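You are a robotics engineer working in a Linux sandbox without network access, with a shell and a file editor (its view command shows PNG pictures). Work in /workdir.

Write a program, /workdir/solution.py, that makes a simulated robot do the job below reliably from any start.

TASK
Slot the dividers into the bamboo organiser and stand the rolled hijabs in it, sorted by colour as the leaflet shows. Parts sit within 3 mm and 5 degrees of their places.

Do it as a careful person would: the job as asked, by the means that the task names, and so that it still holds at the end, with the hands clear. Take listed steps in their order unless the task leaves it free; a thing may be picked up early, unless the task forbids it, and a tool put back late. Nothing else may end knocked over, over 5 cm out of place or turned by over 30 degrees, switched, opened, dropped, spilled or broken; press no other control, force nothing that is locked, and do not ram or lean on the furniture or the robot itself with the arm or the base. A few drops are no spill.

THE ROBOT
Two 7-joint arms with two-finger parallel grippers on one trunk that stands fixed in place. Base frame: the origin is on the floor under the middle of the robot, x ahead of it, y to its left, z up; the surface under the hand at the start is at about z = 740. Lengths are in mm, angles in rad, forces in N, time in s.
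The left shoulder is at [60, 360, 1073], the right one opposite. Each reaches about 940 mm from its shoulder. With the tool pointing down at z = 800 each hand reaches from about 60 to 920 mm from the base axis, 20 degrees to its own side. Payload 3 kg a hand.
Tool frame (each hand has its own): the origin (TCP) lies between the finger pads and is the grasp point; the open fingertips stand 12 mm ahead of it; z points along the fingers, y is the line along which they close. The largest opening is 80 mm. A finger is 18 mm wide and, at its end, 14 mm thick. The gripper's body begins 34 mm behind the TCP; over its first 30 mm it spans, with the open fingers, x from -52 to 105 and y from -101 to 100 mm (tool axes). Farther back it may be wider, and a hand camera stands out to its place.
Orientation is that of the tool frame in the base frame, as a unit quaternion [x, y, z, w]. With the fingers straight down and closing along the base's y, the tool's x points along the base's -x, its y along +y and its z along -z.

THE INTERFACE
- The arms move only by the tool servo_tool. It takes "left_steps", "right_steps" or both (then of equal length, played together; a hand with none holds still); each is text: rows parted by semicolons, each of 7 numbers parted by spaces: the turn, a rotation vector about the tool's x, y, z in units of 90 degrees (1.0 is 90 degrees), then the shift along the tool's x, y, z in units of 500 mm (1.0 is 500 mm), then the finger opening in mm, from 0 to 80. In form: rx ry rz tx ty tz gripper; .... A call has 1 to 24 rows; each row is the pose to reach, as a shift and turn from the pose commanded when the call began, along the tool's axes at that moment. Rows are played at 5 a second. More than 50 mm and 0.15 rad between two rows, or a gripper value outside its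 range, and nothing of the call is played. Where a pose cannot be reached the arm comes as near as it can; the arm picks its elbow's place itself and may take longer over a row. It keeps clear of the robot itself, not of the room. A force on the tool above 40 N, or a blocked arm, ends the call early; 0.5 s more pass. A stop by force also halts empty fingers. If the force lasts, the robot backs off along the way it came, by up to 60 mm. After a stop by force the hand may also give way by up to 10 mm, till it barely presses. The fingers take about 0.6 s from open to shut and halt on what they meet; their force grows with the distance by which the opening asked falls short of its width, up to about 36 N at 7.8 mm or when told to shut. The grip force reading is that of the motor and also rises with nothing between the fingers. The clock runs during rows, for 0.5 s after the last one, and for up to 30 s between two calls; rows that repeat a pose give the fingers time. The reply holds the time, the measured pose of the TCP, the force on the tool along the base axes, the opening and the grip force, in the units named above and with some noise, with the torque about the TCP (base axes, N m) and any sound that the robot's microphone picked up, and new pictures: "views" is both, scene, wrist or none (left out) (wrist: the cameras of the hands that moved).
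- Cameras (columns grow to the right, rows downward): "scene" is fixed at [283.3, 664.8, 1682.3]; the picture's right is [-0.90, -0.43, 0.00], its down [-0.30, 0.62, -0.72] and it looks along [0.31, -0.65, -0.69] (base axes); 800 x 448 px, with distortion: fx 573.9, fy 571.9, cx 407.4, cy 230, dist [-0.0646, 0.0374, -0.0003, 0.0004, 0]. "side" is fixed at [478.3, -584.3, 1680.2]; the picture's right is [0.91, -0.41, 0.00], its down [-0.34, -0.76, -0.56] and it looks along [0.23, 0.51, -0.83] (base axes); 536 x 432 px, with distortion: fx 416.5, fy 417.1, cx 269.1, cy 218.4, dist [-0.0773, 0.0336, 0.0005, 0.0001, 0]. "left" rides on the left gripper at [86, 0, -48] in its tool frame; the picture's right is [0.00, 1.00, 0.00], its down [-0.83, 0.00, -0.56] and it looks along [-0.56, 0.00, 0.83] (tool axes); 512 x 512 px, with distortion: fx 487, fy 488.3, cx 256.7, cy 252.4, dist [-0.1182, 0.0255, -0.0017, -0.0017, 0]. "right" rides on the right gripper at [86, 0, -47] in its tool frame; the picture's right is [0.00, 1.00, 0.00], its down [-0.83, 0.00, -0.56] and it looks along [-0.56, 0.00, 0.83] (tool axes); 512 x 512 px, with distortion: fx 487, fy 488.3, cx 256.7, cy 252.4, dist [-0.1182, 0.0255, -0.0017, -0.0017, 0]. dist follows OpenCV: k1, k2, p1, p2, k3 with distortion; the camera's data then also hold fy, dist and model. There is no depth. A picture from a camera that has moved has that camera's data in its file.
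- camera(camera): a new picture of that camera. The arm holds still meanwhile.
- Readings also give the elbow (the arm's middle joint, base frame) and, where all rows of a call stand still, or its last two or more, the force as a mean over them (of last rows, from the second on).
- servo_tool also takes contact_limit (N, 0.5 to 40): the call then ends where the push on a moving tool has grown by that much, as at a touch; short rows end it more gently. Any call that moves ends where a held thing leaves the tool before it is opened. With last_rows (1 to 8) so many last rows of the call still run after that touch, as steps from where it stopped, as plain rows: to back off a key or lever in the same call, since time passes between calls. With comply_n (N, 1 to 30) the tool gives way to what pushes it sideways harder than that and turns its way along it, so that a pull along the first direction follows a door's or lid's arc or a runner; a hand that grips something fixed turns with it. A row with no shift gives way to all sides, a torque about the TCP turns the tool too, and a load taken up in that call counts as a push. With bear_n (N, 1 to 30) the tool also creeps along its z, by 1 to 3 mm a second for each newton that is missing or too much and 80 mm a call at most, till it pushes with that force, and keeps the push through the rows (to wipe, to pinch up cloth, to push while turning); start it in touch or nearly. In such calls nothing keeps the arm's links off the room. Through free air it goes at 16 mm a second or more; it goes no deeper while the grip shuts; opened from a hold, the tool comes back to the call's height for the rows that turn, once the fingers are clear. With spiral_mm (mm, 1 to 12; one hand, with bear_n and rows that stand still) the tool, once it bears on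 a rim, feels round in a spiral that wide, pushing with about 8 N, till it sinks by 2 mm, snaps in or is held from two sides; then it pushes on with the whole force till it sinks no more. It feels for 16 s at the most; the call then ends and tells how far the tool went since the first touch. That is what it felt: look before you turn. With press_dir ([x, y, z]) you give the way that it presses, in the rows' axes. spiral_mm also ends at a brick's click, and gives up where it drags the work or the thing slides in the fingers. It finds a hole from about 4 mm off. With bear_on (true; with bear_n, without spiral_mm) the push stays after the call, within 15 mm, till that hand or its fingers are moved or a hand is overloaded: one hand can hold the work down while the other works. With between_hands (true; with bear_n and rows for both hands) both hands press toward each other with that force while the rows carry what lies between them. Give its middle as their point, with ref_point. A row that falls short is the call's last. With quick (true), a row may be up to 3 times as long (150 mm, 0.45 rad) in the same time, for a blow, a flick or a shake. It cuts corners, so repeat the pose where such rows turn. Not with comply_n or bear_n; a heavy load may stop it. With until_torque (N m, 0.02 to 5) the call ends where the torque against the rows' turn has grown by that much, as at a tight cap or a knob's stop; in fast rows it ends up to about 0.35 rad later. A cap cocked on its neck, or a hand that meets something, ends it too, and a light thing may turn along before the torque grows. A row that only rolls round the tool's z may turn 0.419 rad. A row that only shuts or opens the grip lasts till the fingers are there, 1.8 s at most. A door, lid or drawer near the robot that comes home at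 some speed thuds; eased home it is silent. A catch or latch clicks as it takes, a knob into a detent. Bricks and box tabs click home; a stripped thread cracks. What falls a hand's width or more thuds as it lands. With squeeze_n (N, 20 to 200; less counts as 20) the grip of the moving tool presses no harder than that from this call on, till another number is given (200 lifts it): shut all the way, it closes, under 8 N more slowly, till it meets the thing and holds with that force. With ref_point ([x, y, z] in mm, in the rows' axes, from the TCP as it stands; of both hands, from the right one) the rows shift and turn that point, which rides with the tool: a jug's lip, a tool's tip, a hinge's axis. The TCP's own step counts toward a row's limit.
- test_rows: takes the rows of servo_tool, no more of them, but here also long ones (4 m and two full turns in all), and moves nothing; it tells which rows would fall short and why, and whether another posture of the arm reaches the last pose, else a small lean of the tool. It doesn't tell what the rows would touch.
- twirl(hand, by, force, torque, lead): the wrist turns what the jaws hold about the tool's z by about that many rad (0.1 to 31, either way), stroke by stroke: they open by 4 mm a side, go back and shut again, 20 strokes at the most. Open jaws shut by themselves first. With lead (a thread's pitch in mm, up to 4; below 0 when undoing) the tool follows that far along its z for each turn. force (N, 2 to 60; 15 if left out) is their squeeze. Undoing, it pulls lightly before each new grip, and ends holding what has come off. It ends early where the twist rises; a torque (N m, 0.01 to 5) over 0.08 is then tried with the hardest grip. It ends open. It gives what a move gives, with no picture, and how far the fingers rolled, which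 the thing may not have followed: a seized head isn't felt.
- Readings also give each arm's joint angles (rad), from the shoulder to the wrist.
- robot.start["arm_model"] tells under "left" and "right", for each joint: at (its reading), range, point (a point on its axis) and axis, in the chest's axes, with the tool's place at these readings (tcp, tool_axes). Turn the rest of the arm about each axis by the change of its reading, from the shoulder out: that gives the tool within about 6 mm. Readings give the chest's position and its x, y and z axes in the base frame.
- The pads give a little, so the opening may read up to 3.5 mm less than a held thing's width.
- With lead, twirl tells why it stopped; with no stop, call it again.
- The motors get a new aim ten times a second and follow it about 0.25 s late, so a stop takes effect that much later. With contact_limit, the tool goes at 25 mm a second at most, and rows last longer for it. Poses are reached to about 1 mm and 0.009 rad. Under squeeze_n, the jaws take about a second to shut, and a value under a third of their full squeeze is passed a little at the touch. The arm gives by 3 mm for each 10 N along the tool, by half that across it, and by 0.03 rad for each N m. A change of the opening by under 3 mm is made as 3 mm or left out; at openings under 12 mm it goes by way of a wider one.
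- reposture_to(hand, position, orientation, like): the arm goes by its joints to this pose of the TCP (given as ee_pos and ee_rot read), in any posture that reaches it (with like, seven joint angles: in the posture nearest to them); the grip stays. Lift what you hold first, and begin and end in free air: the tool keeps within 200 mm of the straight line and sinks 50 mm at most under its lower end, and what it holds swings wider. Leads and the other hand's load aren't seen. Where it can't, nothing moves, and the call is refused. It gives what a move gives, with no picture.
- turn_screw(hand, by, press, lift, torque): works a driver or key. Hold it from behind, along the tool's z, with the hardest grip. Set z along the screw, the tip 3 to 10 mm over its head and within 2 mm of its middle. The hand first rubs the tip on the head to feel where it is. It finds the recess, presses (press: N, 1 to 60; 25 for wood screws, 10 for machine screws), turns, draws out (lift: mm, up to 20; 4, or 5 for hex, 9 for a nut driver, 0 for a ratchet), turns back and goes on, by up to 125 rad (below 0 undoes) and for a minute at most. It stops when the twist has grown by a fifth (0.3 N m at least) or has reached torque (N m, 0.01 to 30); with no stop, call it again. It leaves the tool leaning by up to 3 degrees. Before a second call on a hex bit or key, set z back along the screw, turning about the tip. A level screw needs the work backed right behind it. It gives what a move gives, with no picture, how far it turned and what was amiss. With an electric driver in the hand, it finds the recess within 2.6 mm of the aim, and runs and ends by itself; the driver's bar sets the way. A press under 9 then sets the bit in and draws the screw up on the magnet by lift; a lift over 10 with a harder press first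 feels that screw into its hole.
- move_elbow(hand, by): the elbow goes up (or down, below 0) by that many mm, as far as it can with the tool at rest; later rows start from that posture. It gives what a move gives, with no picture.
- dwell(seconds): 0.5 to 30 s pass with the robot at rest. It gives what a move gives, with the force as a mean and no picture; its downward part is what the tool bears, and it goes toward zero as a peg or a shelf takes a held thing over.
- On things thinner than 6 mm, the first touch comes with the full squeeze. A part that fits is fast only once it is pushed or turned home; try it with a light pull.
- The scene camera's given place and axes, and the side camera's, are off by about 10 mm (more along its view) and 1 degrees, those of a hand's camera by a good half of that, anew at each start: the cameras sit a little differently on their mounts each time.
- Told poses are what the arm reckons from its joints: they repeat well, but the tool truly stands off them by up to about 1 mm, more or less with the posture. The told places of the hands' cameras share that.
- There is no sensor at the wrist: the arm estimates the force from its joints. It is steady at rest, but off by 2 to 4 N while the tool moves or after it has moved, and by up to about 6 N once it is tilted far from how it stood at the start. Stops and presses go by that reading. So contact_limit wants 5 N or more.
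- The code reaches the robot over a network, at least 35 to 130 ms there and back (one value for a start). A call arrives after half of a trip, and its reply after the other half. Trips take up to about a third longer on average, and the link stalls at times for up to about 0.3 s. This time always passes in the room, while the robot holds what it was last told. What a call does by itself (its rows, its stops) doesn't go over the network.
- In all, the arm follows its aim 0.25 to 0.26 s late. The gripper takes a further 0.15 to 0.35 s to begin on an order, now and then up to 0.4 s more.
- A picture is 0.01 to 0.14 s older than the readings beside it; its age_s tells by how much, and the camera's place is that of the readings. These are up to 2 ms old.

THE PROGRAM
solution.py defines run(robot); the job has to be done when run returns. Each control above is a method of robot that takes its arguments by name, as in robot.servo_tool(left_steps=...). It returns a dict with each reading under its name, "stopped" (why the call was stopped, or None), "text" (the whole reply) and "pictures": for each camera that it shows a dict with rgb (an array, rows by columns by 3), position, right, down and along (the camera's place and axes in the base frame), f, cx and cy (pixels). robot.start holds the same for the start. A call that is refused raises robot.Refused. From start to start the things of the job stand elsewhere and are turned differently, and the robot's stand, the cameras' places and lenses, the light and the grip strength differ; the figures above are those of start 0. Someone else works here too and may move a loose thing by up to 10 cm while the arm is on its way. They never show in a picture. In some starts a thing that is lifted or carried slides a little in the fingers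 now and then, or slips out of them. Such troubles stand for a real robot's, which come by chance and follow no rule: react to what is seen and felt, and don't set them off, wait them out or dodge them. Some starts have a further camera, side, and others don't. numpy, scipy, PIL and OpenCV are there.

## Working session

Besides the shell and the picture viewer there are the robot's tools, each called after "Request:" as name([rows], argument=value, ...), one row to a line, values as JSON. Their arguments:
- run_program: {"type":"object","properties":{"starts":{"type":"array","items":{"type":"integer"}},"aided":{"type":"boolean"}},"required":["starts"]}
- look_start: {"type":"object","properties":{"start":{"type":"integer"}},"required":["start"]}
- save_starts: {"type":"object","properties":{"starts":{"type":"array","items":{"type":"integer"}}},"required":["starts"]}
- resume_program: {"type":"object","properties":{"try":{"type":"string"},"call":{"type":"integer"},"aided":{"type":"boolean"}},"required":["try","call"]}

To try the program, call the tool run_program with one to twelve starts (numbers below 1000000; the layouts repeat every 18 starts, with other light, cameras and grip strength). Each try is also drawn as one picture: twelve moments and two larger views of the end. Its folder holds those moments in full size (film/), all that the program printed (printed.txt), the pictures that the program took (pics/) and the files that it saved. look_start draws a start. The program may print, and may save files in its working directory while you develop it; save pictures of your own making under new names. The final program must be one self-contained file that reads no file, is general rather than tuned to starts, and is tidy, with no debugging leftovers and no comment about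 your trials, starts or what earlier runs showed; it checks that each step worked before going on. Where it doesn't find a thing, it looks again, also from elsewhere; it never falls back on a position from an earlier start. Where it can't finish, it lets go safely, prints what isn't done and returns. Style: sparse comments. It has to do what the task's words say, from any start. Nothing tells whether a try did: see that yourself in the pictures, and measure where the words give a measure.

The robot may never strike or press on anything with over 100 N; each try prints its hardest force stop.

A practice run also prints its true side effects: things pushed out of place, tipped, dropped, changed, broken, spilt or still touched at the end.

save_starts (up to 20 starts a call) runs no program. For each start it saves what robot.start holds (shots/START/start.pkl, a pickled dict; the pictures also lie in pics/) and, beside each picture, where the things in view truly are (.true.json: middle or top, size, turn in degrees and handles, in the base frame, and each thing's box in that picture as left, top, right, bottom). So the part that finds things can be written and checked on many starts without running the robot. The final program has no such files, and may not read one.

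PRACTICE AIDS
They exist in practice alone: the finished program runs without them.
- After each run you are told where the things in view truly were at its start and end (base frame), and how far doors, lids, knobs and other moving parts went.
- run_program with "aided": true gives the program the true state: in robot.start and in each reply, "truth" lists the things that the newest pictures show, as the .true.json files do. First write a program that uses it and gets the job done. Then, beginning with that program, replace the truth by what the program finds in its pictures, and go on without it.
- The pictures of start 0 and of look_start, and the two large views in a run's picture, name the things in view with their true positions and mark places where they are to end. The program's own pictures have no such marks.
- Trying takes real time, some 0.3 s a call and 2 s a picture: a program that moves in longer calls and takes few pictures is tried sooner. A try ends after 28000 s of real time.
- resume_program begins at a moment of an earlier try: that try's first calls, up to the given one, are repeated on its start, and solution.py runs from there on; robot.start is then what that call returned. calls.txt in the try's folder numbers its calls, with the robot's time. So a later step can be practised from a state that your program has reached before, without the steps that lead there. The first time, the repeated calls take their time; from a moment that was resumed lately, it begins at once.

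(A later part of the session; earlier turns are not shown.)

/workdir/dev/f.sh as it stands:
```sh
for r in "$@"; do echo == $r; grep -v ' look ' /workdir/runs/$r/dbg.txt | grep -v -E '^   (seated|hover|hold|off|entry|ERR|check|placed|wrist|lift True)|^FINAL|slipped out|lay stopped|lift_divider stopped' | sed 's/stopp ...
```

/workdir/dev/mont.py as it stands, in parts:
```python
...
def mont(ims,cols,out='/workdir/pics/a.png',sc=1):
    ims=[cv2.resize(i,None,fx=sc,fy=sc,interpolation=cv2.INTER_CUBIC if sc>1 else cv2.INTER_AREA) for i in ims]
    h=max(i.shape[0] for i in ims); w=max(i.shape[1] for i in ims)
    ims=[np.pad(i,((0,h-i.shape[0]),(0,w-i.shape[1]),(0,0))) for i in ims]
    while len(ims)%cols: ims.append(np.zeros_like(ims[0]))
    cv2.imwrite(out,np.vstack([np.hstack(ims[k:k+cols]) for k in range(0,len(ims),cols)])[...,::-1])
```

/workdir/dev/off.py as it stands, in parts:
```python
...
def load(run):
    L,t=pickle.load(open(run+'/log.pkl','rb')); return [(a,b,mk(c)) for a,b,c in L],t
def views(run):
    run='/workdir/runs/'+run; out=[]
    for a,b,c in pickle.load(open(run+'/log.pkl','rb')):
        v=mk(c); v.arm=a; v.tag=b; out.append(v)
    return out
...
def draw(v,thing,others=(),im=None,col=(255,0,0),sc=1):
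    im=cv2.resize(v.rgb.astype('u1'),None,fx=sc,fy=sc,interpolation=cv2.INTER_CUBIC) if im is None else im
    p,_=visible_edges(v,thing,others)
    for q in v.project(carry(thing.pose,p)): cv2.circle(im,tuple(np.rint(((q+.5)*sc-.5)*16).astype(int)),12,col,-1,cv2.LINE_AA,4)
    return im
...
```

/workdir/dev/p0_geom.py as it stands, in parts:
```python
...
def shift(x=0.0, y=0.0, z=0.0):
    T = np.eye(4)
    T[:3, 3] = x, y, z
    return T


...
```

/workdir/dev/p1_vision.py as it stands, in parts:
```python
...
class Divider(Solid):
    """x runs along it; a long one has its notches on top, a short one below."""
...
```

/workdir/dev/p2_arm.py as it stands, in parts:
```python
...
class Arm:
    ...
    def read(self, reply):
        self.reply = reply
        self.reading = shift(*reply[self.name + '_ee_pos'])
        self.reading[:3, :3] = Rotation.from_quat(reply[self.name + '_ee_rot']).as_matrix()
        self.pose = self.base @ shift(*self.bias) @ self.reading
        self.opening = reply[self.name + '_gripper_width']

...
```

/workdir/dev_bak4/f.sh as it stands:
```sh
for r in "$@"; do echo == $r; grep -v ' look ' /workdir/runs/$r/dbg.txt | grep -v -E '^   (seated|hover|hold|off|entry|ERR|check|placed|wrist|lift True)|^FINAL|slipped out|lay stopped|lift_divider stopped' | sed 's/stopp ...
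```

Request:
run_program(starts=[0,1,3,5,6,8], aided=false)

```text
start 0: the program ran to its end; ended at 749 s after 338 calls; force stops 0; side effects: none; picture: runs/034_start0/film.png
truly, at the start (base frame, mm): bamboo organiser middle [634.0, -79.0, 772.0], turned -91.0 degrees; long divider middle [820.0, 53.0, 775.0], turned -92.0 degrees; long divider middle [855.0, 52.0, 775.0], turned -92.0 degrees; short divider middle [792.0, -210.0, 775.0], turned -90.0 degrees; short divider middle [827.0, -210.0, 775.0], turned -90.0 degrees; short divider middle [862.0, -210.0, 775.0], turned -90.0 degrees; rolled hijab middle [657.0, -260.0, 786.0], turned 19.0 degrees; rolled hijab middle [458.0, 57.0, 786.0], turned 10.0 degrees; rolled hijab middle [675.0, -368.0, 786.0], turned -126.0 degrees; rolled hijab middle [627.0, 207.0, 786.0], turned 104.0 degrees; rolled hijab middle [754.0, 117.0, 786.0], turned 41.0 degrees; rolled hijab middle [586.0, -396.0, 786.0], turned 102.0 degrees; rolled hijab middle [731.0, 254.0, 786.0], turned -111.0 degrees; rolled hijab middle [863.0, -383.0, 786.0], turned -164.0 degrees; rolled hijab middle [434.0, -269.0, 786.0], turned -30.0 degrees; rolled hijab middle [730.0, -256.0, 786.0], turned 89.0 degrees
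truly, at the end (base frame, mm): bamboo organiser middle [634.0, -79.0, 772.0], turned -91.0 degrees; long divider middle [667.0, -80.0, 774.0], turned -91.0 degrees; long divider middle [814.0, 54.0, 760.0], turned -83.0 degrees; short divider middle [792.0, -210.0, 775.0], turned -90.0 degrees; short divider middle [827.0, -210.0, 775.0], turned -90.0 degrees; short divider middle [862.0, -210.0, 775.0], turned -90.0 degrees; rolled hijab middle [657.0, -260.0, 786.0], turned 19.0 degrees; rolled hijab middle [458.0, 57.0, 786.0], turned 10.0 degrees; rolled hijab middle [675.0, -368.0, 786.0], turned -126.0 degrees; rolled hijab middle [627.0, 207.0, 786.0], turned 104.0 degrees; rolled hijab middle [450.0, -178.0, 786.0], turned 41.0 degrees; rolled hijab middle [586.0, -396.0, 786.0], turned 102.0 degrees; rolled hijab middle [471.0, -62.0, 786.0], turned -101.0 degrees; rolled hijab middle [863.0, -383.0, 786.0], turned -164.0 degrees; rolled hijab middle [434.0, -269.0, 786.0], turned -30.0 degrees; rolled hijab middle [469.0, 227.0, 786.0], turned 32.0 degrees
  NOTE slot (True,) it has been moved 
  NOTE slot (True,) it has been moved 
  NOTE slot (True,) it has been moved 
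Not done: slotting divider 2, slotting divider 3, slotting divider 4, slotting divider 5, standing the green hijab, standing the teal hijab, standing the blue hijab, standing the purple hijab, standing the yellow hijab, standing the orange hijab, standing the red hijab, standing theEND 748.9 734.1

start 1: the program ran to its end; ended at 747 s after 263 calls; force stops 0; side effects: none; picture: runs/034_start1/film.png
truly, at the start (base frame, mm): bamboo organiser middle [595.0, -25.0, 772.0], turned -92.0 degrees; long divider middle [773.0, 88.0, 775.0], turned -92.0 degrees; long divider middle [808.0, 87.0, 775.0], turned -92.0 degrees; short divider middle [742.0, -160.0, 775.0], turned -90.0 degrees; short divider middle [777.0, -160.0, 775.0], turned -90.0 degrees; short divider middle [812.0, -160.0, 775.0], turned -90.0 degrees; rolled hijab middle [592.0, -209.0, 786.0], turned 0.0 degrees; rolled hijab middle [432.0, 81.0, 786.0], turned 95.0 degrees; rolled hijab middle [604.0, -285.0, 786.0], turned -144.0 degrees; rolled hijab middle [571.0, 267.0, 786.0], turned 145.0 degrees; rolled hijab middle [699.0, 242.0, 786.0], turned 113.0 degrees; rolled hijab middle [487.0, -327.0, 786.0], turned 57.0 degrees; rolled hijab middle [724.0, 326.0, 786.0], turned 170.0 degrees; rolled hijab middle [695.0, -306.0, 786.0], turned 103.0 degrees; rolled hijab middle [416.0, -181.0, 786.0], turned -144.0 degrees; rolled hijab middle [432.0, 201.0, 786.0], turned 157.0 degrees
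truly, at the end (base frame, mm): bamboo organiser middle [595.0, -25.0, 772.0], turned -92.0 degrees; long divider middle [792.0, 87.0, 779.0], turned -92.0 degrees; long divider middle [811.0, 87.0, 775.0], turned -92.0 degrees; short divider middle [742.0, -160.0, 775.0], turned -90.0 degrees; short divider middle [777.0, -160.0, 775.0], turned -90.0 degrees; short divider middle [812.0, -160.0, 775.0], turned -90.0 degrees; rolled hijab middle [592.0, -209.0, 786.0], turned 0.0 degrees; rolled hijab middle [432.0, 81.0, 786.0], turned 95.0 degrees; rolled hijab middle [604.0, -285.0, 786.0], turned -144.0 degrees; rolled hijab middle [571.0, 267.0, 786.0], turned 145.0 degrees; rolled hijab middle [699.0, 242.0, 786.0], turned 113.0 degrees; rolled hijab middle [487.0, -327.0, 786.0], turned 57.0 degrees; rolled hijab middle [724.0, 326.0, 786.0], turned 170.0 degrees; rolled hijab middle [695.0, -306.0, 786.0], turned 103.0 degrees; rolled hijab middle [416.0, -181.0, 786.0], turned -144.0 degrees; rolled hijab middle [432.0, 201.0, 786.0], turned 157.0 degrees
  NOTE slot (True,) it had to be slid clear first 
  NOTE slot (True,) it had to be slid clear first 
  NOTE slot (True,) it had to be slid clear first 
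Not done: slotting divider 1, slotting divider 2, slotting divider 3, slotting divider 4, slotting divider 5, standing the green hijab, standing the teal hijab, standing the blue hijab, standing the purple hijab, standing the yellow hijab, standinEND 746.7 740.1

start 3: the program ran to its end; ended at 627 s after 252 calls; force stops 0; side effects: none; picture: runs/034_start3/film.png
truly, at the start (base frame, mm): bamboo organiser middle [632.0, 27.0, 772.0], turned -87.0 degrees; long divider middle [822.0, 209.0, 775.0], turned -88.0 degrees; long divider middle [857.0, 210.0, 775.0], turned -88.0 degrees; short divider middle [792.0, -110.0, 775.0], turned -90.0 degrees; short divider middle [827.0, -110.0, 775.0], turned -90.0 degrees; short divider middle [862.0, -110.0, 775.0], turned -90.0 degrees; rolled hijab middle [596.0, -154.0, 786.0], turned 0.0 degrees; rolled hijab middle [455.0, 148.0, 786.0], turned 15.0 degrees; rolled hijab middle [602.0, -274.0, 786.0], turned -117.0 degrees; rolled hijab middle [677.0, 312.0, 786.0], turned 171.0 degrees; rolled hijab middle [743.0, 218.0, 786.0], turned 54.0 degrees; rolled hijab middle [383.0, -266.0, 786.0], turned 154.0 degrees; rolled hijab middle [760.0, 347.0, 786.0], turned 48.0 degrees; rolled hijab middle [815.0, -277.0, 786.0], turned -159.0 degrees; rolled hijab middle [431.0, -152.0, 786.0], turned -41.0 degrees; rolled hijab middle [522.0, 325.0, 786.0], turned 130.0 degrees
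truly, at the end (base frame, mm): bamboo organiser middle [632.0, 27.0, 772.0], turned -87.0 degrees; long divider middle [844.0, 198.0, 779.0], turned -88.0 degrees; long divider middle [863.0, 211.0, 775.0], turned -88.0 degrees; short divider middle [790.0, -111.0, 775.0], turned -90.0 degrees; short divider middle [827.0, -110.0, 775.0], turned -90.0 degrees; short divider middle [862.0, -110.0, 775.0], turned -90.0 degrees; rolled hijab middle [596.0, -154.0, 786.0], turned 0.0 degrees; rolled hijab middle [455.0, 148.0, 786.0], turned 15.0 degrees; rolled hijab middle [602.0, -274.0, 786.0], turned -117.0 degrees; rolled hijab middle [677.0, 312.0, 786.0], turned 171.0 degrees; rolled hijab middle [743.0, 218.0, 786.0], turned 54.0 degrees; rolled hijab middle [383.0, -266.0, 786.0], turned 154.0 degrees; rolled hijab middle [760.0, 347.0, 786.0], turned 48.0 degrees; rolled hijab middle [815.0, -277.0, 786.0], turned -159.0 degrees; rolled hijab middle [431.0, -152.0, 786.0], turned -41.0 degrees; rolled hijab middle [522.0, 325.0, 786.0], turned 130.0 degrees
  NOTE slot (True,) the left hand was held up 
  NOTE slot (True,) the left hand was held up 
  NOTE slot (True,) the left hand was held up 
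Not done: slotting divider 1, slotting divider 2, slotting divider 3, slotting divider 4, slotting divider 5, standing the green hijab, standing the teal hijab, standing the blue hijab, standing the purple hijab, standing the yellow hijab, standing the orangeEND 626.8 623.2

start 5: the program ran to its end; ended at 684 s after 309 calls; force stops 0; side effects: none; picture: runs/034_start5/film.png
truly, at the start (base frame, mm): bamboo organiser middle [650.0, 26.0, 772.0], turned -90.0 degrees; long divider middle [809.0, 149.0, 775.0], turned -86.0 degrees; long divider middle [844.0, 151.0, 775.0], turned -86.0 degrees; short divider middle [792.0, -110.0, 775.0], turned -90.0 degrees; short divider middle [827.0, -110.0, 775.0], turned -90.0 degrees; short divider middle [862.0, -110.0, 775.0], turned -90.0 degrees; rolled hijab middle [657.0, -160.0, 786.0], turned 19.0 degrees; rolled hijab middle [459.0, 93.0, 786.0], turned -112.0 degrees; rolled hijab middle [650.0, -238.0, 786.0], turned -156.0 degrees; rolled hijab middle [659.0, 318.0, 786.0], turned 174.0 degrees; rolled hijab middle [740.0, 218.0, 786.0], turned 46.0 degrees; rolled hijab middle [528.0, -299.0, 786.0], turned -6.0 degrees; rolled hijab middle [786.0, 323.0, 786.0], turned -99.0 degrees; rolled hijab middle [802.0, -260.0, 786.0], turned -147.0 degrees; rolled hijab middle [485.0, -83.0, 786.0], turned 46.0 degrees; rolled hijab middle [413.0, 172.0, 786.0], turned -97.0 degrees
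truly, at the end (base frame, mm): bamboo organiser middle [650.0, 26.0, 772.0], turned -90.0 degrees; long divider middle [683.0, 27.0, 774.0], turned -90.0 degrees; long divider middle [352.0, -137.0, 742.0], turned -27.0 degrees; short divider middle [792.0, -110.0, 775.0], turned -90.0 degrees; short divider middle [827.0, -110.0, 775.0], turned -90.0 degrees; short divider middle [862.0, -110.0, 775.0], turned -90.0 degrees; rolled hijab middle [657.0, -160.0, 786.0], turned 19.0 degrees; rolled hijab middle [459.0, 93.0, 786.0], turned -112.0 degrees; rolled hijab middle [650.0, -238.0, 786.0], turned -156.0 degrees; rolled hijab middle [659.0, 318.0, 786.0], turned 174.0 degrees; rolled hijab middle [451.0, 1.0, 786.0], turned 46.0 degrees; rolled hijab middle [528.0, -299.0, 786.0], turned -6.0 degrees; rolled hijab middle [786.0, 323.0, 786.0], turned -99.0 degrees; rolled hijab middle [802.0, -260.0, 786.0], turned -147.0 degrees; rolled hijab middle [485.0, -83.0, 786.0], turned 46.0 degrees; rolled hijab middle [413.0, 172.0, 786.0], turned -97.0 degrees
  NOTE slot (True,) it has been moved 
  NOTE slot (True,) it has been moved 
  NOTE slot (True,) it has been moved 
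Not done: slotting divider 2, slotting divider 3, slotting divider 4, slotting divider 5, standing the green hijab, standing the teal hijab, standing the blue hijab, standing the purple hijab, standing the yellow hijab, standing the orange hijab, standing the red hijab, standing theEND 683.6 669.7

start 6: the program ran to its end; ended at 1112 s after 521 calls; force stops 1, the hardest at 40 N; side effects: none; picture: runs/034_start6/film.png
truly, at the start (base frame, mm): bamboo organiser middle [586.0, -20.0, 772.0], turned -90.0 degrees; long divider middle [780.0, 81.0, 775.0], turned -89.0 degrees; long divider middle [815.0, 82.0, 775.0], turned -89.0 degrees; short divider middle [748.0, -163.0, 775.0], turned -90.0 degrees; short divider middle [783.0, -163.0, 775.0], turned -90.0 degrees; short divider middle [818.0, -163.0, 775.0], turned -90.0 degrees; rolled hijab middle [579.0, -205.0, 786.0], turned -122.0 degrees; rolled hijab middle [405.0, 95.0, 786.0], turned -63.0 degrees; rolled hijab middle [612.0, -337.0, 786.0], turned -132.0 degrees; rolled hijab middle [503.0, 191.0, 786.0], turned -7.0 degrees; rolled hijab middle [701.0, 189.0, 786.0], turned 38.0 degrees; rolled hijab middle [484.0, -262.0, 786.0], turned -5.0 degrees; rolled hijab middle [651.0, 289.0, 786.0], turned -122.0 degrees; rolled hijab middle [719.0, -319.0, 786.0], turned -134.0 degrees; rolled hijab middle [387.0, -200.0, 786.0], turned -117.0 degrees; rolled hijab middle [393.0, 215.0, 786.0], turned 80.0 degrees
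truly, at the end (base frame, mm): bamboo organiser middle [578.0, -19.0, 772.0], turned -92.0 degrees; long divider middle [611.0, -20.0, 774.0], turned -92.0 degrees; long divider middle [547.0, -17.0, 774.0], turned 88.0 degrees; short divider middle [582.0, 45.0, 774.0], turned -2.0 degrees; short divider middle [580.0, -19.0, 774.0], turned 178.0 degrees; short divider middle [576.0, -83.0, 774.0], turned -2.0 degrees; rolled hijab middle [579.0, -205.0, 786.0], turned -122.0 degrees; rolled hijab middle [405.0, 95.0, 786.0], turned -63.0 degrees; rolled hijab middle [612.0, -337.0, 786.0], turned -132.0 degrees; rolled hijab middle [503.0, 191.0, 786.0], turned -7.0 degrees; rolled hijab middle [700.0, 190.0, 786.0], turned 38.0 degrees; rolled hijab middle [484.0, -262.0, 786.0], turned -5.0 degrees; rolled hijab middle [651.0, 289.0, 786.0], turned -122.0 degrees; rolled hijab middle [349.0, -99.0, 786.0], turned -100.0 degrees; rolled hijab middle [387.0, -200.0, 786.0], turned -117.0 degrees; rolled hijab middle [393.0, 215.0, 786.0], turned 80.0 degrees
  NOTE slot (False,) the grip missed it 
  NOTE slot (False,) it had to be slid clear first 
  NOTE slot (False,) it slipped out of the fingers 
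  NOTE slot (False,) it slipped out of the fingers 
END 1112.0 1107.4

start 8: the program ran to its end; ended at 903 s after 443 calls; force stops 0; side effects: none; picture: runs/034_start8/film.png
truly, at the start (base frame, mm): bamboo organiser middle [555.0, 27.0, 772.0], turned 179.0 degrees; long divider middle [819.0, 157.0, 775.0], turned -97.0 degrees; long divider middle [854.0, 153.0, 775.0], turned -97.0 degrees; short divider middle [792.0, -110.0, 775.0], turned -90.0 degrees; short divider middle [827.0, -110.0, 775.0], turned -90.0 degrees; short divider middle [862.0, -110.0, 775.0], turned -90.0 degrees; rolled hijab middle [661.0, -161.0, 786.0], turned 8.0 degrees; rolled hijab middle [585.0, 203.0, 786.0], turned -89.0 degrees; rolled hijab middle [611.0, -261.0, 786.0], turned -127.0 degrees; rolled hijab middle [570.0, 329.0, 786.0], turned -6.0 degrees; rolled hijab middle [745.0, 190.0, 786.0], turned 50.0 degrees; rolled hijab middle [478.0, -261.0, 786.0], turned -58.0 degrees; rolled hijab middle [748.0, 355.0, 786.0], turned 76.0 degrees; rolled hijab middle [816.0, -273.0, 786.0], turned -48.0 degrees; rolled hijab middle [585.0, -166.0, 786.0], turned -83.0 degrees; rolled hijab middle [471.0, 215.0, 786.0], turned -172.0 degrees
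truly, at the end (base frame, mm): bamboo organiser middle [555.0, 27.0, 772.0], turned 179.0 degrees; long divider middle [554.0, -7.0, 774.0], turned 179.0 degrees; long divider middle [555.0, 57.0, 774.0], turned 179.0 degrees; short divider middle [619.0, 25.0, 774.0], turned -91.0 degrees; short divider middle [554.0, 26.0, 774.0], turned -91.0 degrees; short divider middle [490.0, 27.0, 774.0], turned 89.0 degrees; rolled hijab middle [661.0, -161.0, 786.0], turned 8.0 degrees; rolled hijab middle [585.0, 203.0, 786.0], turned -89.0 degrees; rolled hijab middle [611.0, -261.0, 786.0], turned -127.0 degrees; rolled hijab middle [570.0, 329.0, 786.0], turned -6.0 degrees; rolled hijab middle [745.0, 190.0, 786.0], turned 50.0 degrees; rolled hijab middle [478.0, -261.0, 786.0], turned -58.0 degrees; rolled hijab middle [748.0, 355.0, 786.0], turned 76.0 degrees; rolled hijab middle [816.0, -273.0, 786.0], turned -48.0 degrees; rolled hijab middle [585.0, -166.0, 786.0], turned -83.0 degrees; rolled hijab middle [471.0, 215.0, 786.0], turned -172.0 degrees
  NOTE slot (False,) it slipped out of the fingers 
  NOTE slot (False,) it slipped out of the fingers 
  NOTE slot (False,) it can't be handed over 
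  NOTE slot (False,) it slipped out of the fingers 
END 903.3 898.0
```

```bash
cd /workdir; sed -i "s/|lift True)/|lift True|seated)/" dev/f.sh; sh dev/f.sh 034_start0 034_start1 034_start3 034_start5 | cut -c1-120 | awk '/^==/{n=0} {n++; if(n<24) print}'
```

```text
== 034_start0
   FORCED 0 2 [806.4  49.5 912.7]
   found [816.9  49.7 759.8] 90
   slide right 25.2 [813.6 -46.2 774.1] [ 1.2 35.   0. ]
  !! call 78 right slide stopped: touch [812.4 -46.3 774.1] [-0.5, -2.0, 1.4] 0.0  [0.279, 1.162, 0.201, 1.105, -0.548, 
   touch [-1.3 -0.1 -0. ] [-0.5, -2.0, 1.4]
   slid [ 1.  33.8  2.3] [-1.0, -4.0, 8.0]
  NOTE slot (True,) it had to be slid clear first 
   found [817.8  85.6 759.7] 89
  NOTE slot (True,) it has been moved 
   found [817.6  85.5 759.7] 89
   lift False [817.6  85.5 759.7] 89 left 16.1 None [ 0.3  1.  -0. ] -112.0
   edges 57.2 [-0.3 -0.6  0.1]
   FORCED 1 1 [840.6 132.1 910.5]
   found [814.5  52.7 760.3] 90
   lift False [814.5  52.7 760.3] 90 left 12.2 None [ 0. -1. -0.] -96.0
   edges 57.2 [0.1 0.5 0.7]
      9   NOTE slot (True,) it has been moved 
Not done: slotting divider 2, slotting divider 3, slotting divider 4, slotting divider 5, standing the green hijab, stan
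== 034_start1
   FORCED 0 1 [771.1 104.8 882.4]
   found [789.6  87.7 778.9] 40
   slide left 19.8 [789.6  87.7 792.9] [-70.    2.3   0. ]
  !! call 75 left slide stopped: touch [788.7  88.1 800. ] [-3.1, 0.1, 1.9] 0.0  [0.208, 1.134, 0.262, 0.997, -0.276, 1.
   touch [-0.9  0.4  7.1] [-3.1, 0.1, 1.9]
  !! call 76 left slide stopped: None [719.8  90.2 766.4] [0.2, 0.2, 0.5] 0.0 ["left joints allow a turn about the tool'
   slid [-69.8   2.5 -26.5] [0.2, 0.2, 0.5]
  NOTE slot (True,) it had to be slid clear first 
   found [789.8  87.6 778.7] 40
   slide left 20.1 [789.8  87.6 792.7] [-70.    2.3   0. ]
  !! call 99 left slide stopped: touch [790.   86.9 802.2] [-3.5, 1.3, 1.2] 0.0  [0.216, 1.138, 0.25, 0.984, -0.26, 1.04
   touch [ 0.2 -0.7  9.5] [-3.5, 1.3, 1.2]
  !! call 100 left slide stopped: None [719.7  89.7 766.5] [1.4, 0.9, -0.3] 0.0 ["left joints allow a turn about the too
   slid [-70.1   2.1 -26.2] [1.4, 0.9, -0.3]
  NOTE slot (True,) it had to be slid clear first 
   found [789.9  87.8 778.6] 39
   slide left 19.7 [789.9  87.8 792.6] [-70.    2.3   0. ]
  !! call 123 left slide stopped: touch [789.9  88.2 802.5] [-0.3, 1.7, 0.6] 0.0  [0.25, 1.124, 0.188, 0.997, -0.202, 1.
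   touch [-0.   0.5  9.9] [-0.3, 1.7, 0.6]
  !! call 124 left slide stopped: None [720.2  90.8 761.4] [-0.2, 1.8, -0.9] 0.0 ["left joints allow a turn about the to
   slid [-69.7   3.1 -31.2] [-0.2, 1.8, -0.9]
  NOTE slot (True,) it had to be slid clear first 
== 034_start3
   FORCED 0 2 [819.  221.  911.7]
   found [840.3 205.8 778.9] 40
   slide left 26.4 [839.2 237.8 792.8] [-25.6  23.9   0. ]
  !! call 73 left slide stopped: touch [837.4 238.  799. ] [-1.7, -1.7, 3.5] 0.0  [-0.066, 1.222, 0.44, 0.888, -0.466, 1
   touch [-1.8  0.2  6.2] [-1.7, -1.7, 3.5]
   slid [-26.6  24.4  -9. ] [-1.4, -3.2, 0.4]
  NOTE slot (True,) it had to be slid clear first 
   found [841.  206.2 779. ] 41
   slide left 21.7 [839.  270.1 792.8] [-1.1 35.   0. ]
  !! call 94 left slide stopped: touch [840.  268.6 803.3] [-2.4, -0.8, 4.4] 0.0  [-0.042, 1.168, 0.291, 0.935, -0.305, 
   touch [ 1.  -1.5 10.5] [-2.4, -0.8, 4.4]
   slid [-0.8 33.3  1.4] [-1.5, -2.9, 1.0]
  NOTE slot (True,) it had to be slid clear first 
   found [845.2 225.6 779.2] 41
   slide left 23.9 [842.9 129.6 793.5] [ -0.8 -35.    0. ]
  !! call 114 left slide stopped: touch [839.3 128.6 799. ] [-0.9, 2.5, 2.9] 0.0  [0.133, 1.086, 0.229, 1.196, -0.499, 0
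   touch [-3.6 -1.   5.4] [-0.9, 2.5, 2.9]
   slid [ -3.4 -35.5  -0.6] [-2.8, 0.9, 2.5]
  NOTE slot (True,) it had to be slid clear first 
   found [844.  197.6 779.1] 39
   slide left 37.8 [845.4 101.6 793.4] [-48.8 -50.2   0. ]
  !! call 134 left slide stopped: touch [842.7 102.1 798.1] [0.2, 1.1, 3.1] 0.0  [0.209, 1.131, 0.18, 1.103, -0.452, 0.6
== 034_start5
   FORCED 0 1 [805.8 163.4 911.7]
   found [807.3 140.8 775.3] 0
   lift False [807.3 140.8 775.3] 0 left 4.1 0 [ 0.  0. -1.] 16.0
   FORCED 1 2 [814.  151.7 911.7]
   found [784.7 143.3 757.6] 113
   lift False [784.7 143.3 757.6] 113 left 14.1 None [0.  1.  0.1] 64.0
   edges 26.0 [ 2.3 -0.3 13. ]
  NOTE slot (True,) the grip missed it 
   found [778.4 142.5 754.7] 115
   lift False [778.4 142.5 754.7] 115 left 26.2 None [0.  0.9 0.4] 96.00812055643831
   edges 33.3 [ 0.4 -1.1  2.1]
   found [777.9 139.  769.1] 180
   lift False [777.9 139.  769.1] 180 left 33.6 0 [0. 0. 1.] -48.0
  NOTE slot (True,) it had to be laid flat first 
   found [ 349.3 -136.6  742.5] 90
   lift False [ 349.3 -136.6  742.5] 90 left 11.3 None [ 0.  1. -0.] 64.0
   edges 57.2 [-2.1  0.8  5.4]
      6   NOTE slot (True,) it has been moved 
Not done: slotting divider 2, slotting divider 3, slotting divider 4, slotting divider 5, standing the green hijab, stan
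```

```bash
cd /workdir; for s in 0 5; do grep -E "hover|pinch" runs/034_start$s/dbg.txt | tail -12 | cut -c1-60 | paste - - ; done; cat > /tmp/h.py <<'E'
exec(open('/workdir/dev/off.py').read())
ims=[]
for k in (0,5):
    V=views('034_start%d'%k); P=[v for v in V if v.tag=='pinch'][-6:]
    C=pickle.load(open('/workdir/runs/034_start%d/calls.pkl'%k,'rb'))
    for v in (P[0],P[2],P[-1]):
        c=[c for c in C if c[0]<=v.call][-1]
        T=shift(*c[5]); T[:3,:3]=Rotation.from_quat(c[6]).as_matrix()
        d=Divider(T@c[4],True); ims.append(draw(v,d))
mont(ims,3,sc=1)
E
python3 /tmp/h.py
```

```text
  #76 look right call 276 pinch [ 0.7 -0.1 -0.3  2.3  1.1  0	   hover right 0.32 96 80.0 0
  #78 look right call 287 pinch [ 0.4  0.  -0.1  2.1  1.   0	   hover right 0.3 102 80.0 0
  #80 look right call 298 pinch [ 1.1 -0.4 -0.5  2.7  0.1 -0	   hover right 0.42 102 48.0 0
  #82 look right call 309 pinch [ 1.2 -0.3 -0.7  2.5  0.9  0	   hover right 0.31 102 80.0 0
  #84 look right call 319 pinch [ 0.5  0.2 -0.2  1.9  0.8  1	   hover right 0.3 96 32.0 0
  #86 look right call 330 pinch [ 0.4  0.2 -0.1  1.9  0.9  1	   hover right 0.17 96 80.0 0
  #73 look right call 245 pinch [ 1.4 -0.3 -0.9  2.4  0.8  0	   hover right 0.33 82 -48.0 0
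  #75 look right call 256 pinch [ 0.7  0.1 -0.4  2.   0.9  1	   hover right 0.24 82 -48.0 0
  #77 look right call 268 pinch [ 1.  -0.3 -0.3  2.5  1.   0	   hover right 0.27 78 -32.0 0
  #79 look right call 279 pinch [ 0.8 -0.1 -0.3  2.3  1.1  0	   hover right 0.33 88 -80.0 0
  #81 look right call 290 pinch [ 0.4  0.1 -0.1  2.1  1.   0	   hover right 0.35 88 -80.0 0
  #83 look right call 301 pinch [ 0.7 -0.1 -0.3  2.3  1.   0	   hover right 0.34 79 -32.0 0
```

View /workdir/pics/a.png

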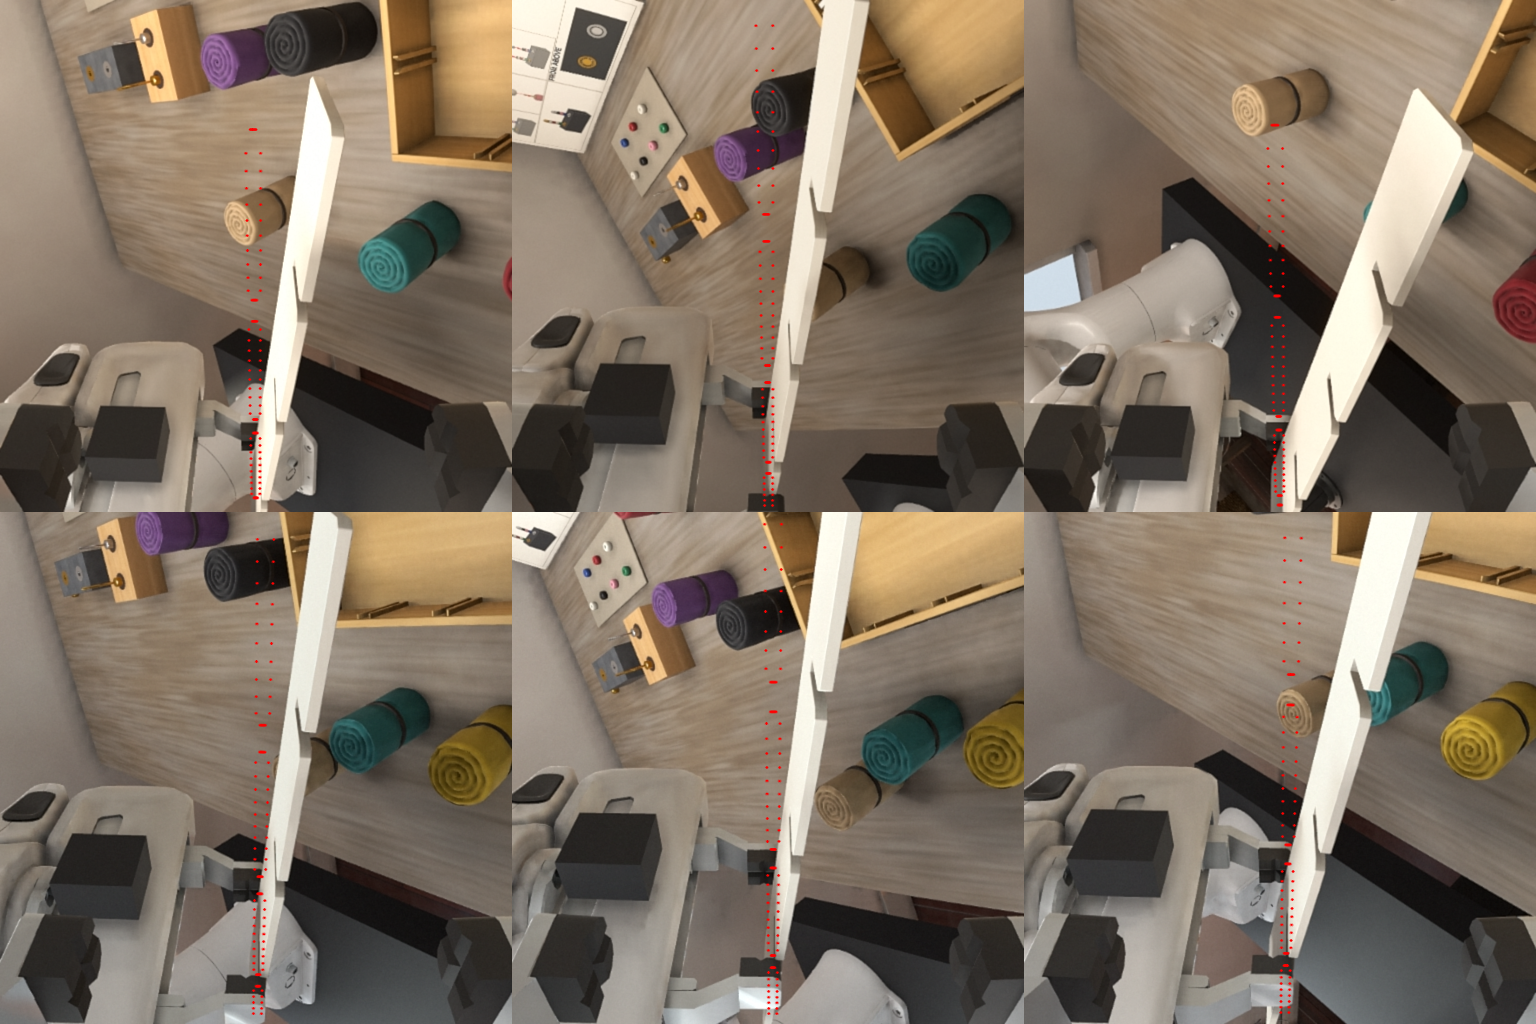

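```bash
cd /workdir; sed -n 96,157p dev/p1_vision.py; sh dev/f.sh 034_start6 034_start8 | cut -c1-110 | grep -v -E "FORCED|touch" | head -70
```

```text
def visible_edges(view, thing, others):
    points, tangents = thing.edges(view.eye)
    seen = view.sees(carry(thing.pose, points), others)
    return points[seen], tangents[seen]


def search_edges(views, thing, ranges, others=()):
    """Moves the thing to the best of a grid of small offsets; ranges: {twist index: values}."""
    offsets = np.array(list(itertools.product(*ranges.values())), np.float32)
    score = np.zeros(len(offsets))
    for view in views:
        points, tangents = visible_edges(view, thing, others)
        if len(points) < 5:
            continue
        pixels, normals = view.normals(carry(thing.pose, points), tangents @ thing.pose[:3, :3].T)
        slopes = [((view.project(carry(thing.pose @ twist(np.eye(6)[k] * 1e-3), points)) - pixels)
                   * normals).sum(1) * 1e3 for k in ranges]
        moved = offsets @ np.array(slopes, np.float32)
        reach = min(np.ceil(np.abs(moved).max()), 120)
        strength = np.sqrt(np.minimum(view.edge_profiles(pixels, normals, reach)[1], 6))
        index = np.clip(np.rint(2 * (moved + reach)), 0, strength.shape[1] - 1).astype(np.int32)
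        score += strength[np.arange(len(points)), index].sum(1)
    score *= 1 - 0.015 * ((offsets / (np.abs(offsets).max(0) + 1e-9)) ** 2).sum(1)
    step = np.zeros(6)
    step[list(ranges)] = offsets[score.argmax()]
    thing.pose = thing.pose @ twist(step)


def match_edges(view, thing, others, reach):
    points, tangents = visible_edges(view, thing, others)
    if not len(points):
        return points, np.zeros((0, 2)), np.zeros((0, 2)), np.zeros(0, bool)
    return (points, *view.find_edges(carry(thing.pose, points), tangents @ thing.pose[:3, :3].T, reach))


def edge_gaps(view, pose, match, camera=None):
    points, pixels, normals, found = match
    return ((view.project(carry(pose, points), camera) - pixels) * normals).sum(1)[found]


def tempered(gaps):
    """Residuals whose squares give little weight to outliers."""
    return np.sign(gaps) * np.sqrt(np.log1p(gaps ** 2))


def fit_edges(views, thing, slack, others=(), reaches=(3.5, 2.5)):
    """Refines the thing's pose; slack is its leeway per twist index (0: fixed).

    Returns the share of its visible outline that the pictures bear out, and how much was visible."""
    slack = np.array(slack, float)
    first, x = thing.pose, np.zeros(6)
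    for reach in reaches:
        matches = [match_edges(view, thing, others, reach) for view in views]

        def gaps(x):
            return np.concatenate([edge_gaps(v, first @ twist(x * slack), m) for v, m in zip(views, matches)])

        x = least_squares(lambda x: np.r_[tempered(gaps(x) / 0.6), x], x, max_nfev=25).x
        thing.pose = first @ twist(x * slack)
    visible = sum(len(m[0]) for m in matches)
    return (np.abs(gaps(x)) < 1.2).sum() / max(visible, 1), visible

== 034_start6
   found [767.9  74.1 786.9] 0
   lift False [767.9  74.1 786.9] 0 left 2.9 0 [ 0.  0. -1.] 16.0
   found [746.5 100.4 755.4] 108
   lift False [746.5 100.4 755.4] 108 left 25.6 None [-0.   1.   0.3] 31.974358973860944
   edges 3.6 [ 1.4 -1.4  8.2]
  NOTE slot (True,) the grip missed it 
   found [744.7  96.4 769. ] 180
   lift False [744.7  96.4 769. ] 180 left 32.0 0 [0. 0. 1.] -16.0
  NOTE slot (True,) it had to be laid flat first 
   found [323.5 -96.8 742.3] 90
   lift False [323.5 -96.8 742.3] 90 right 11.1 None [ 0. -1. -0.] 64.0
   edges 56.9 [-0.8  0.3  6.3]
   found [ 727.7 -162.4  774.4] 55
   lift False [ 727.7 -162.4  774.4] 55 right 30.5 57 [ 0.  0. -1.] -62.0
  !! call 282 right travel stopped: stopped in row 17 (right hand): the force on the tool passed its limit at 
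  NOTE slot (False,) the right hand was held up 
   found [ 717.4 -163.2  752.7] 113
   lift False [ 717.4 -163.2  752.7] 113 right 15.8 None [0.  1.  0.1] -80.0
   edges 0.0 [-3.8 -0.1  8.2]
  NOTE slot (False,) the grip missed it 
   found [ 704.9 -165.5  751.2] 108
   slide right 20.3 [ 703.9 -197.5  765.2] [ -1. -35.   0.]
   slid [ -1.3 -35.3  -5.1] [0.0, 1.3, 1.4]
  NOTE slot (False,) it had to be slid clear first 
   found [ 704.8 -195.4  745.4] 95
   lift False [ 704.8 -195.4  745.4] 95 right 13.4 None [ 0. -1. -0.] 80.0
   edges 56.7 [-0.8  0.7  7.8]
   found [ 780.5 -156.5  787.4] 0
   lift False [ 780.5 -156.5  787.4] 0 right 3.0 0 [ 0.  0. -1.] 0.0
   found [ 781.4 -161.2  760.2] 90
   lift False [ 781.4 -161.2  760.2] 90 right 14.9 None [ 0.   1.  -0.1] -32.0
   edges 56.7 [-0.6 -0.2  0. ]
== 034_start8
   found [788.9 149.2 768.5] 15
   lift False [788.9 149.2 768.5] 15 left 10.2 0 [ 0.1 -0.  -1. ] -80.0
   found [864.5 168.  759.7] 89
   slide left 29.3 [860.5 231.8 773.1] [-26.2  23.2   0. ]
   slid [-26.4  22.4   1.8] [-1.4, 1.1, 12.0]
  NOTE slot (True,) it had to be slid clear first 
   found [840.6 191.  760.2] 89
   lift False [840.6 191.  760.2] 89 left 16.5 None [0.  1.  0.1] -80.0
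   edges 56.5 [-0.   0.4  0.1]
  NOTE slot (True,) it has been moved 
   found [ 774.8 -109.7  778.5] 40
   lift False [ 774.8 -109.7  778.5] 40 right 7.8 -6 [ 0.  0. -1.] 0.0
   found [ 772.4 -104.6  757.9] 109
   lift False [ 772.4 -104.6  757.9] 109 right 19.1 None [-0.3 -1.   0.1] -32.0
   edges 56.8 [-0.6 -1.4  4.8]
  NOTE slot (False,) it can't be handed over 
   found [330.9 277.8 741.8] 90
   lift False [330.9 277.8 741.8] 90 right 11.1 None [ 0. -1. -0.] 64.0
   edges 56.8 [-1.   0.6  6.7]
   found [815.6 -96.9 759.9] 90
   lift False [815.6 -96.9 759.9] 90 right 12.8 None [ 0. -1. -0.] 48.0
   edges 56.8 [0.7 0.6 0.7]
```

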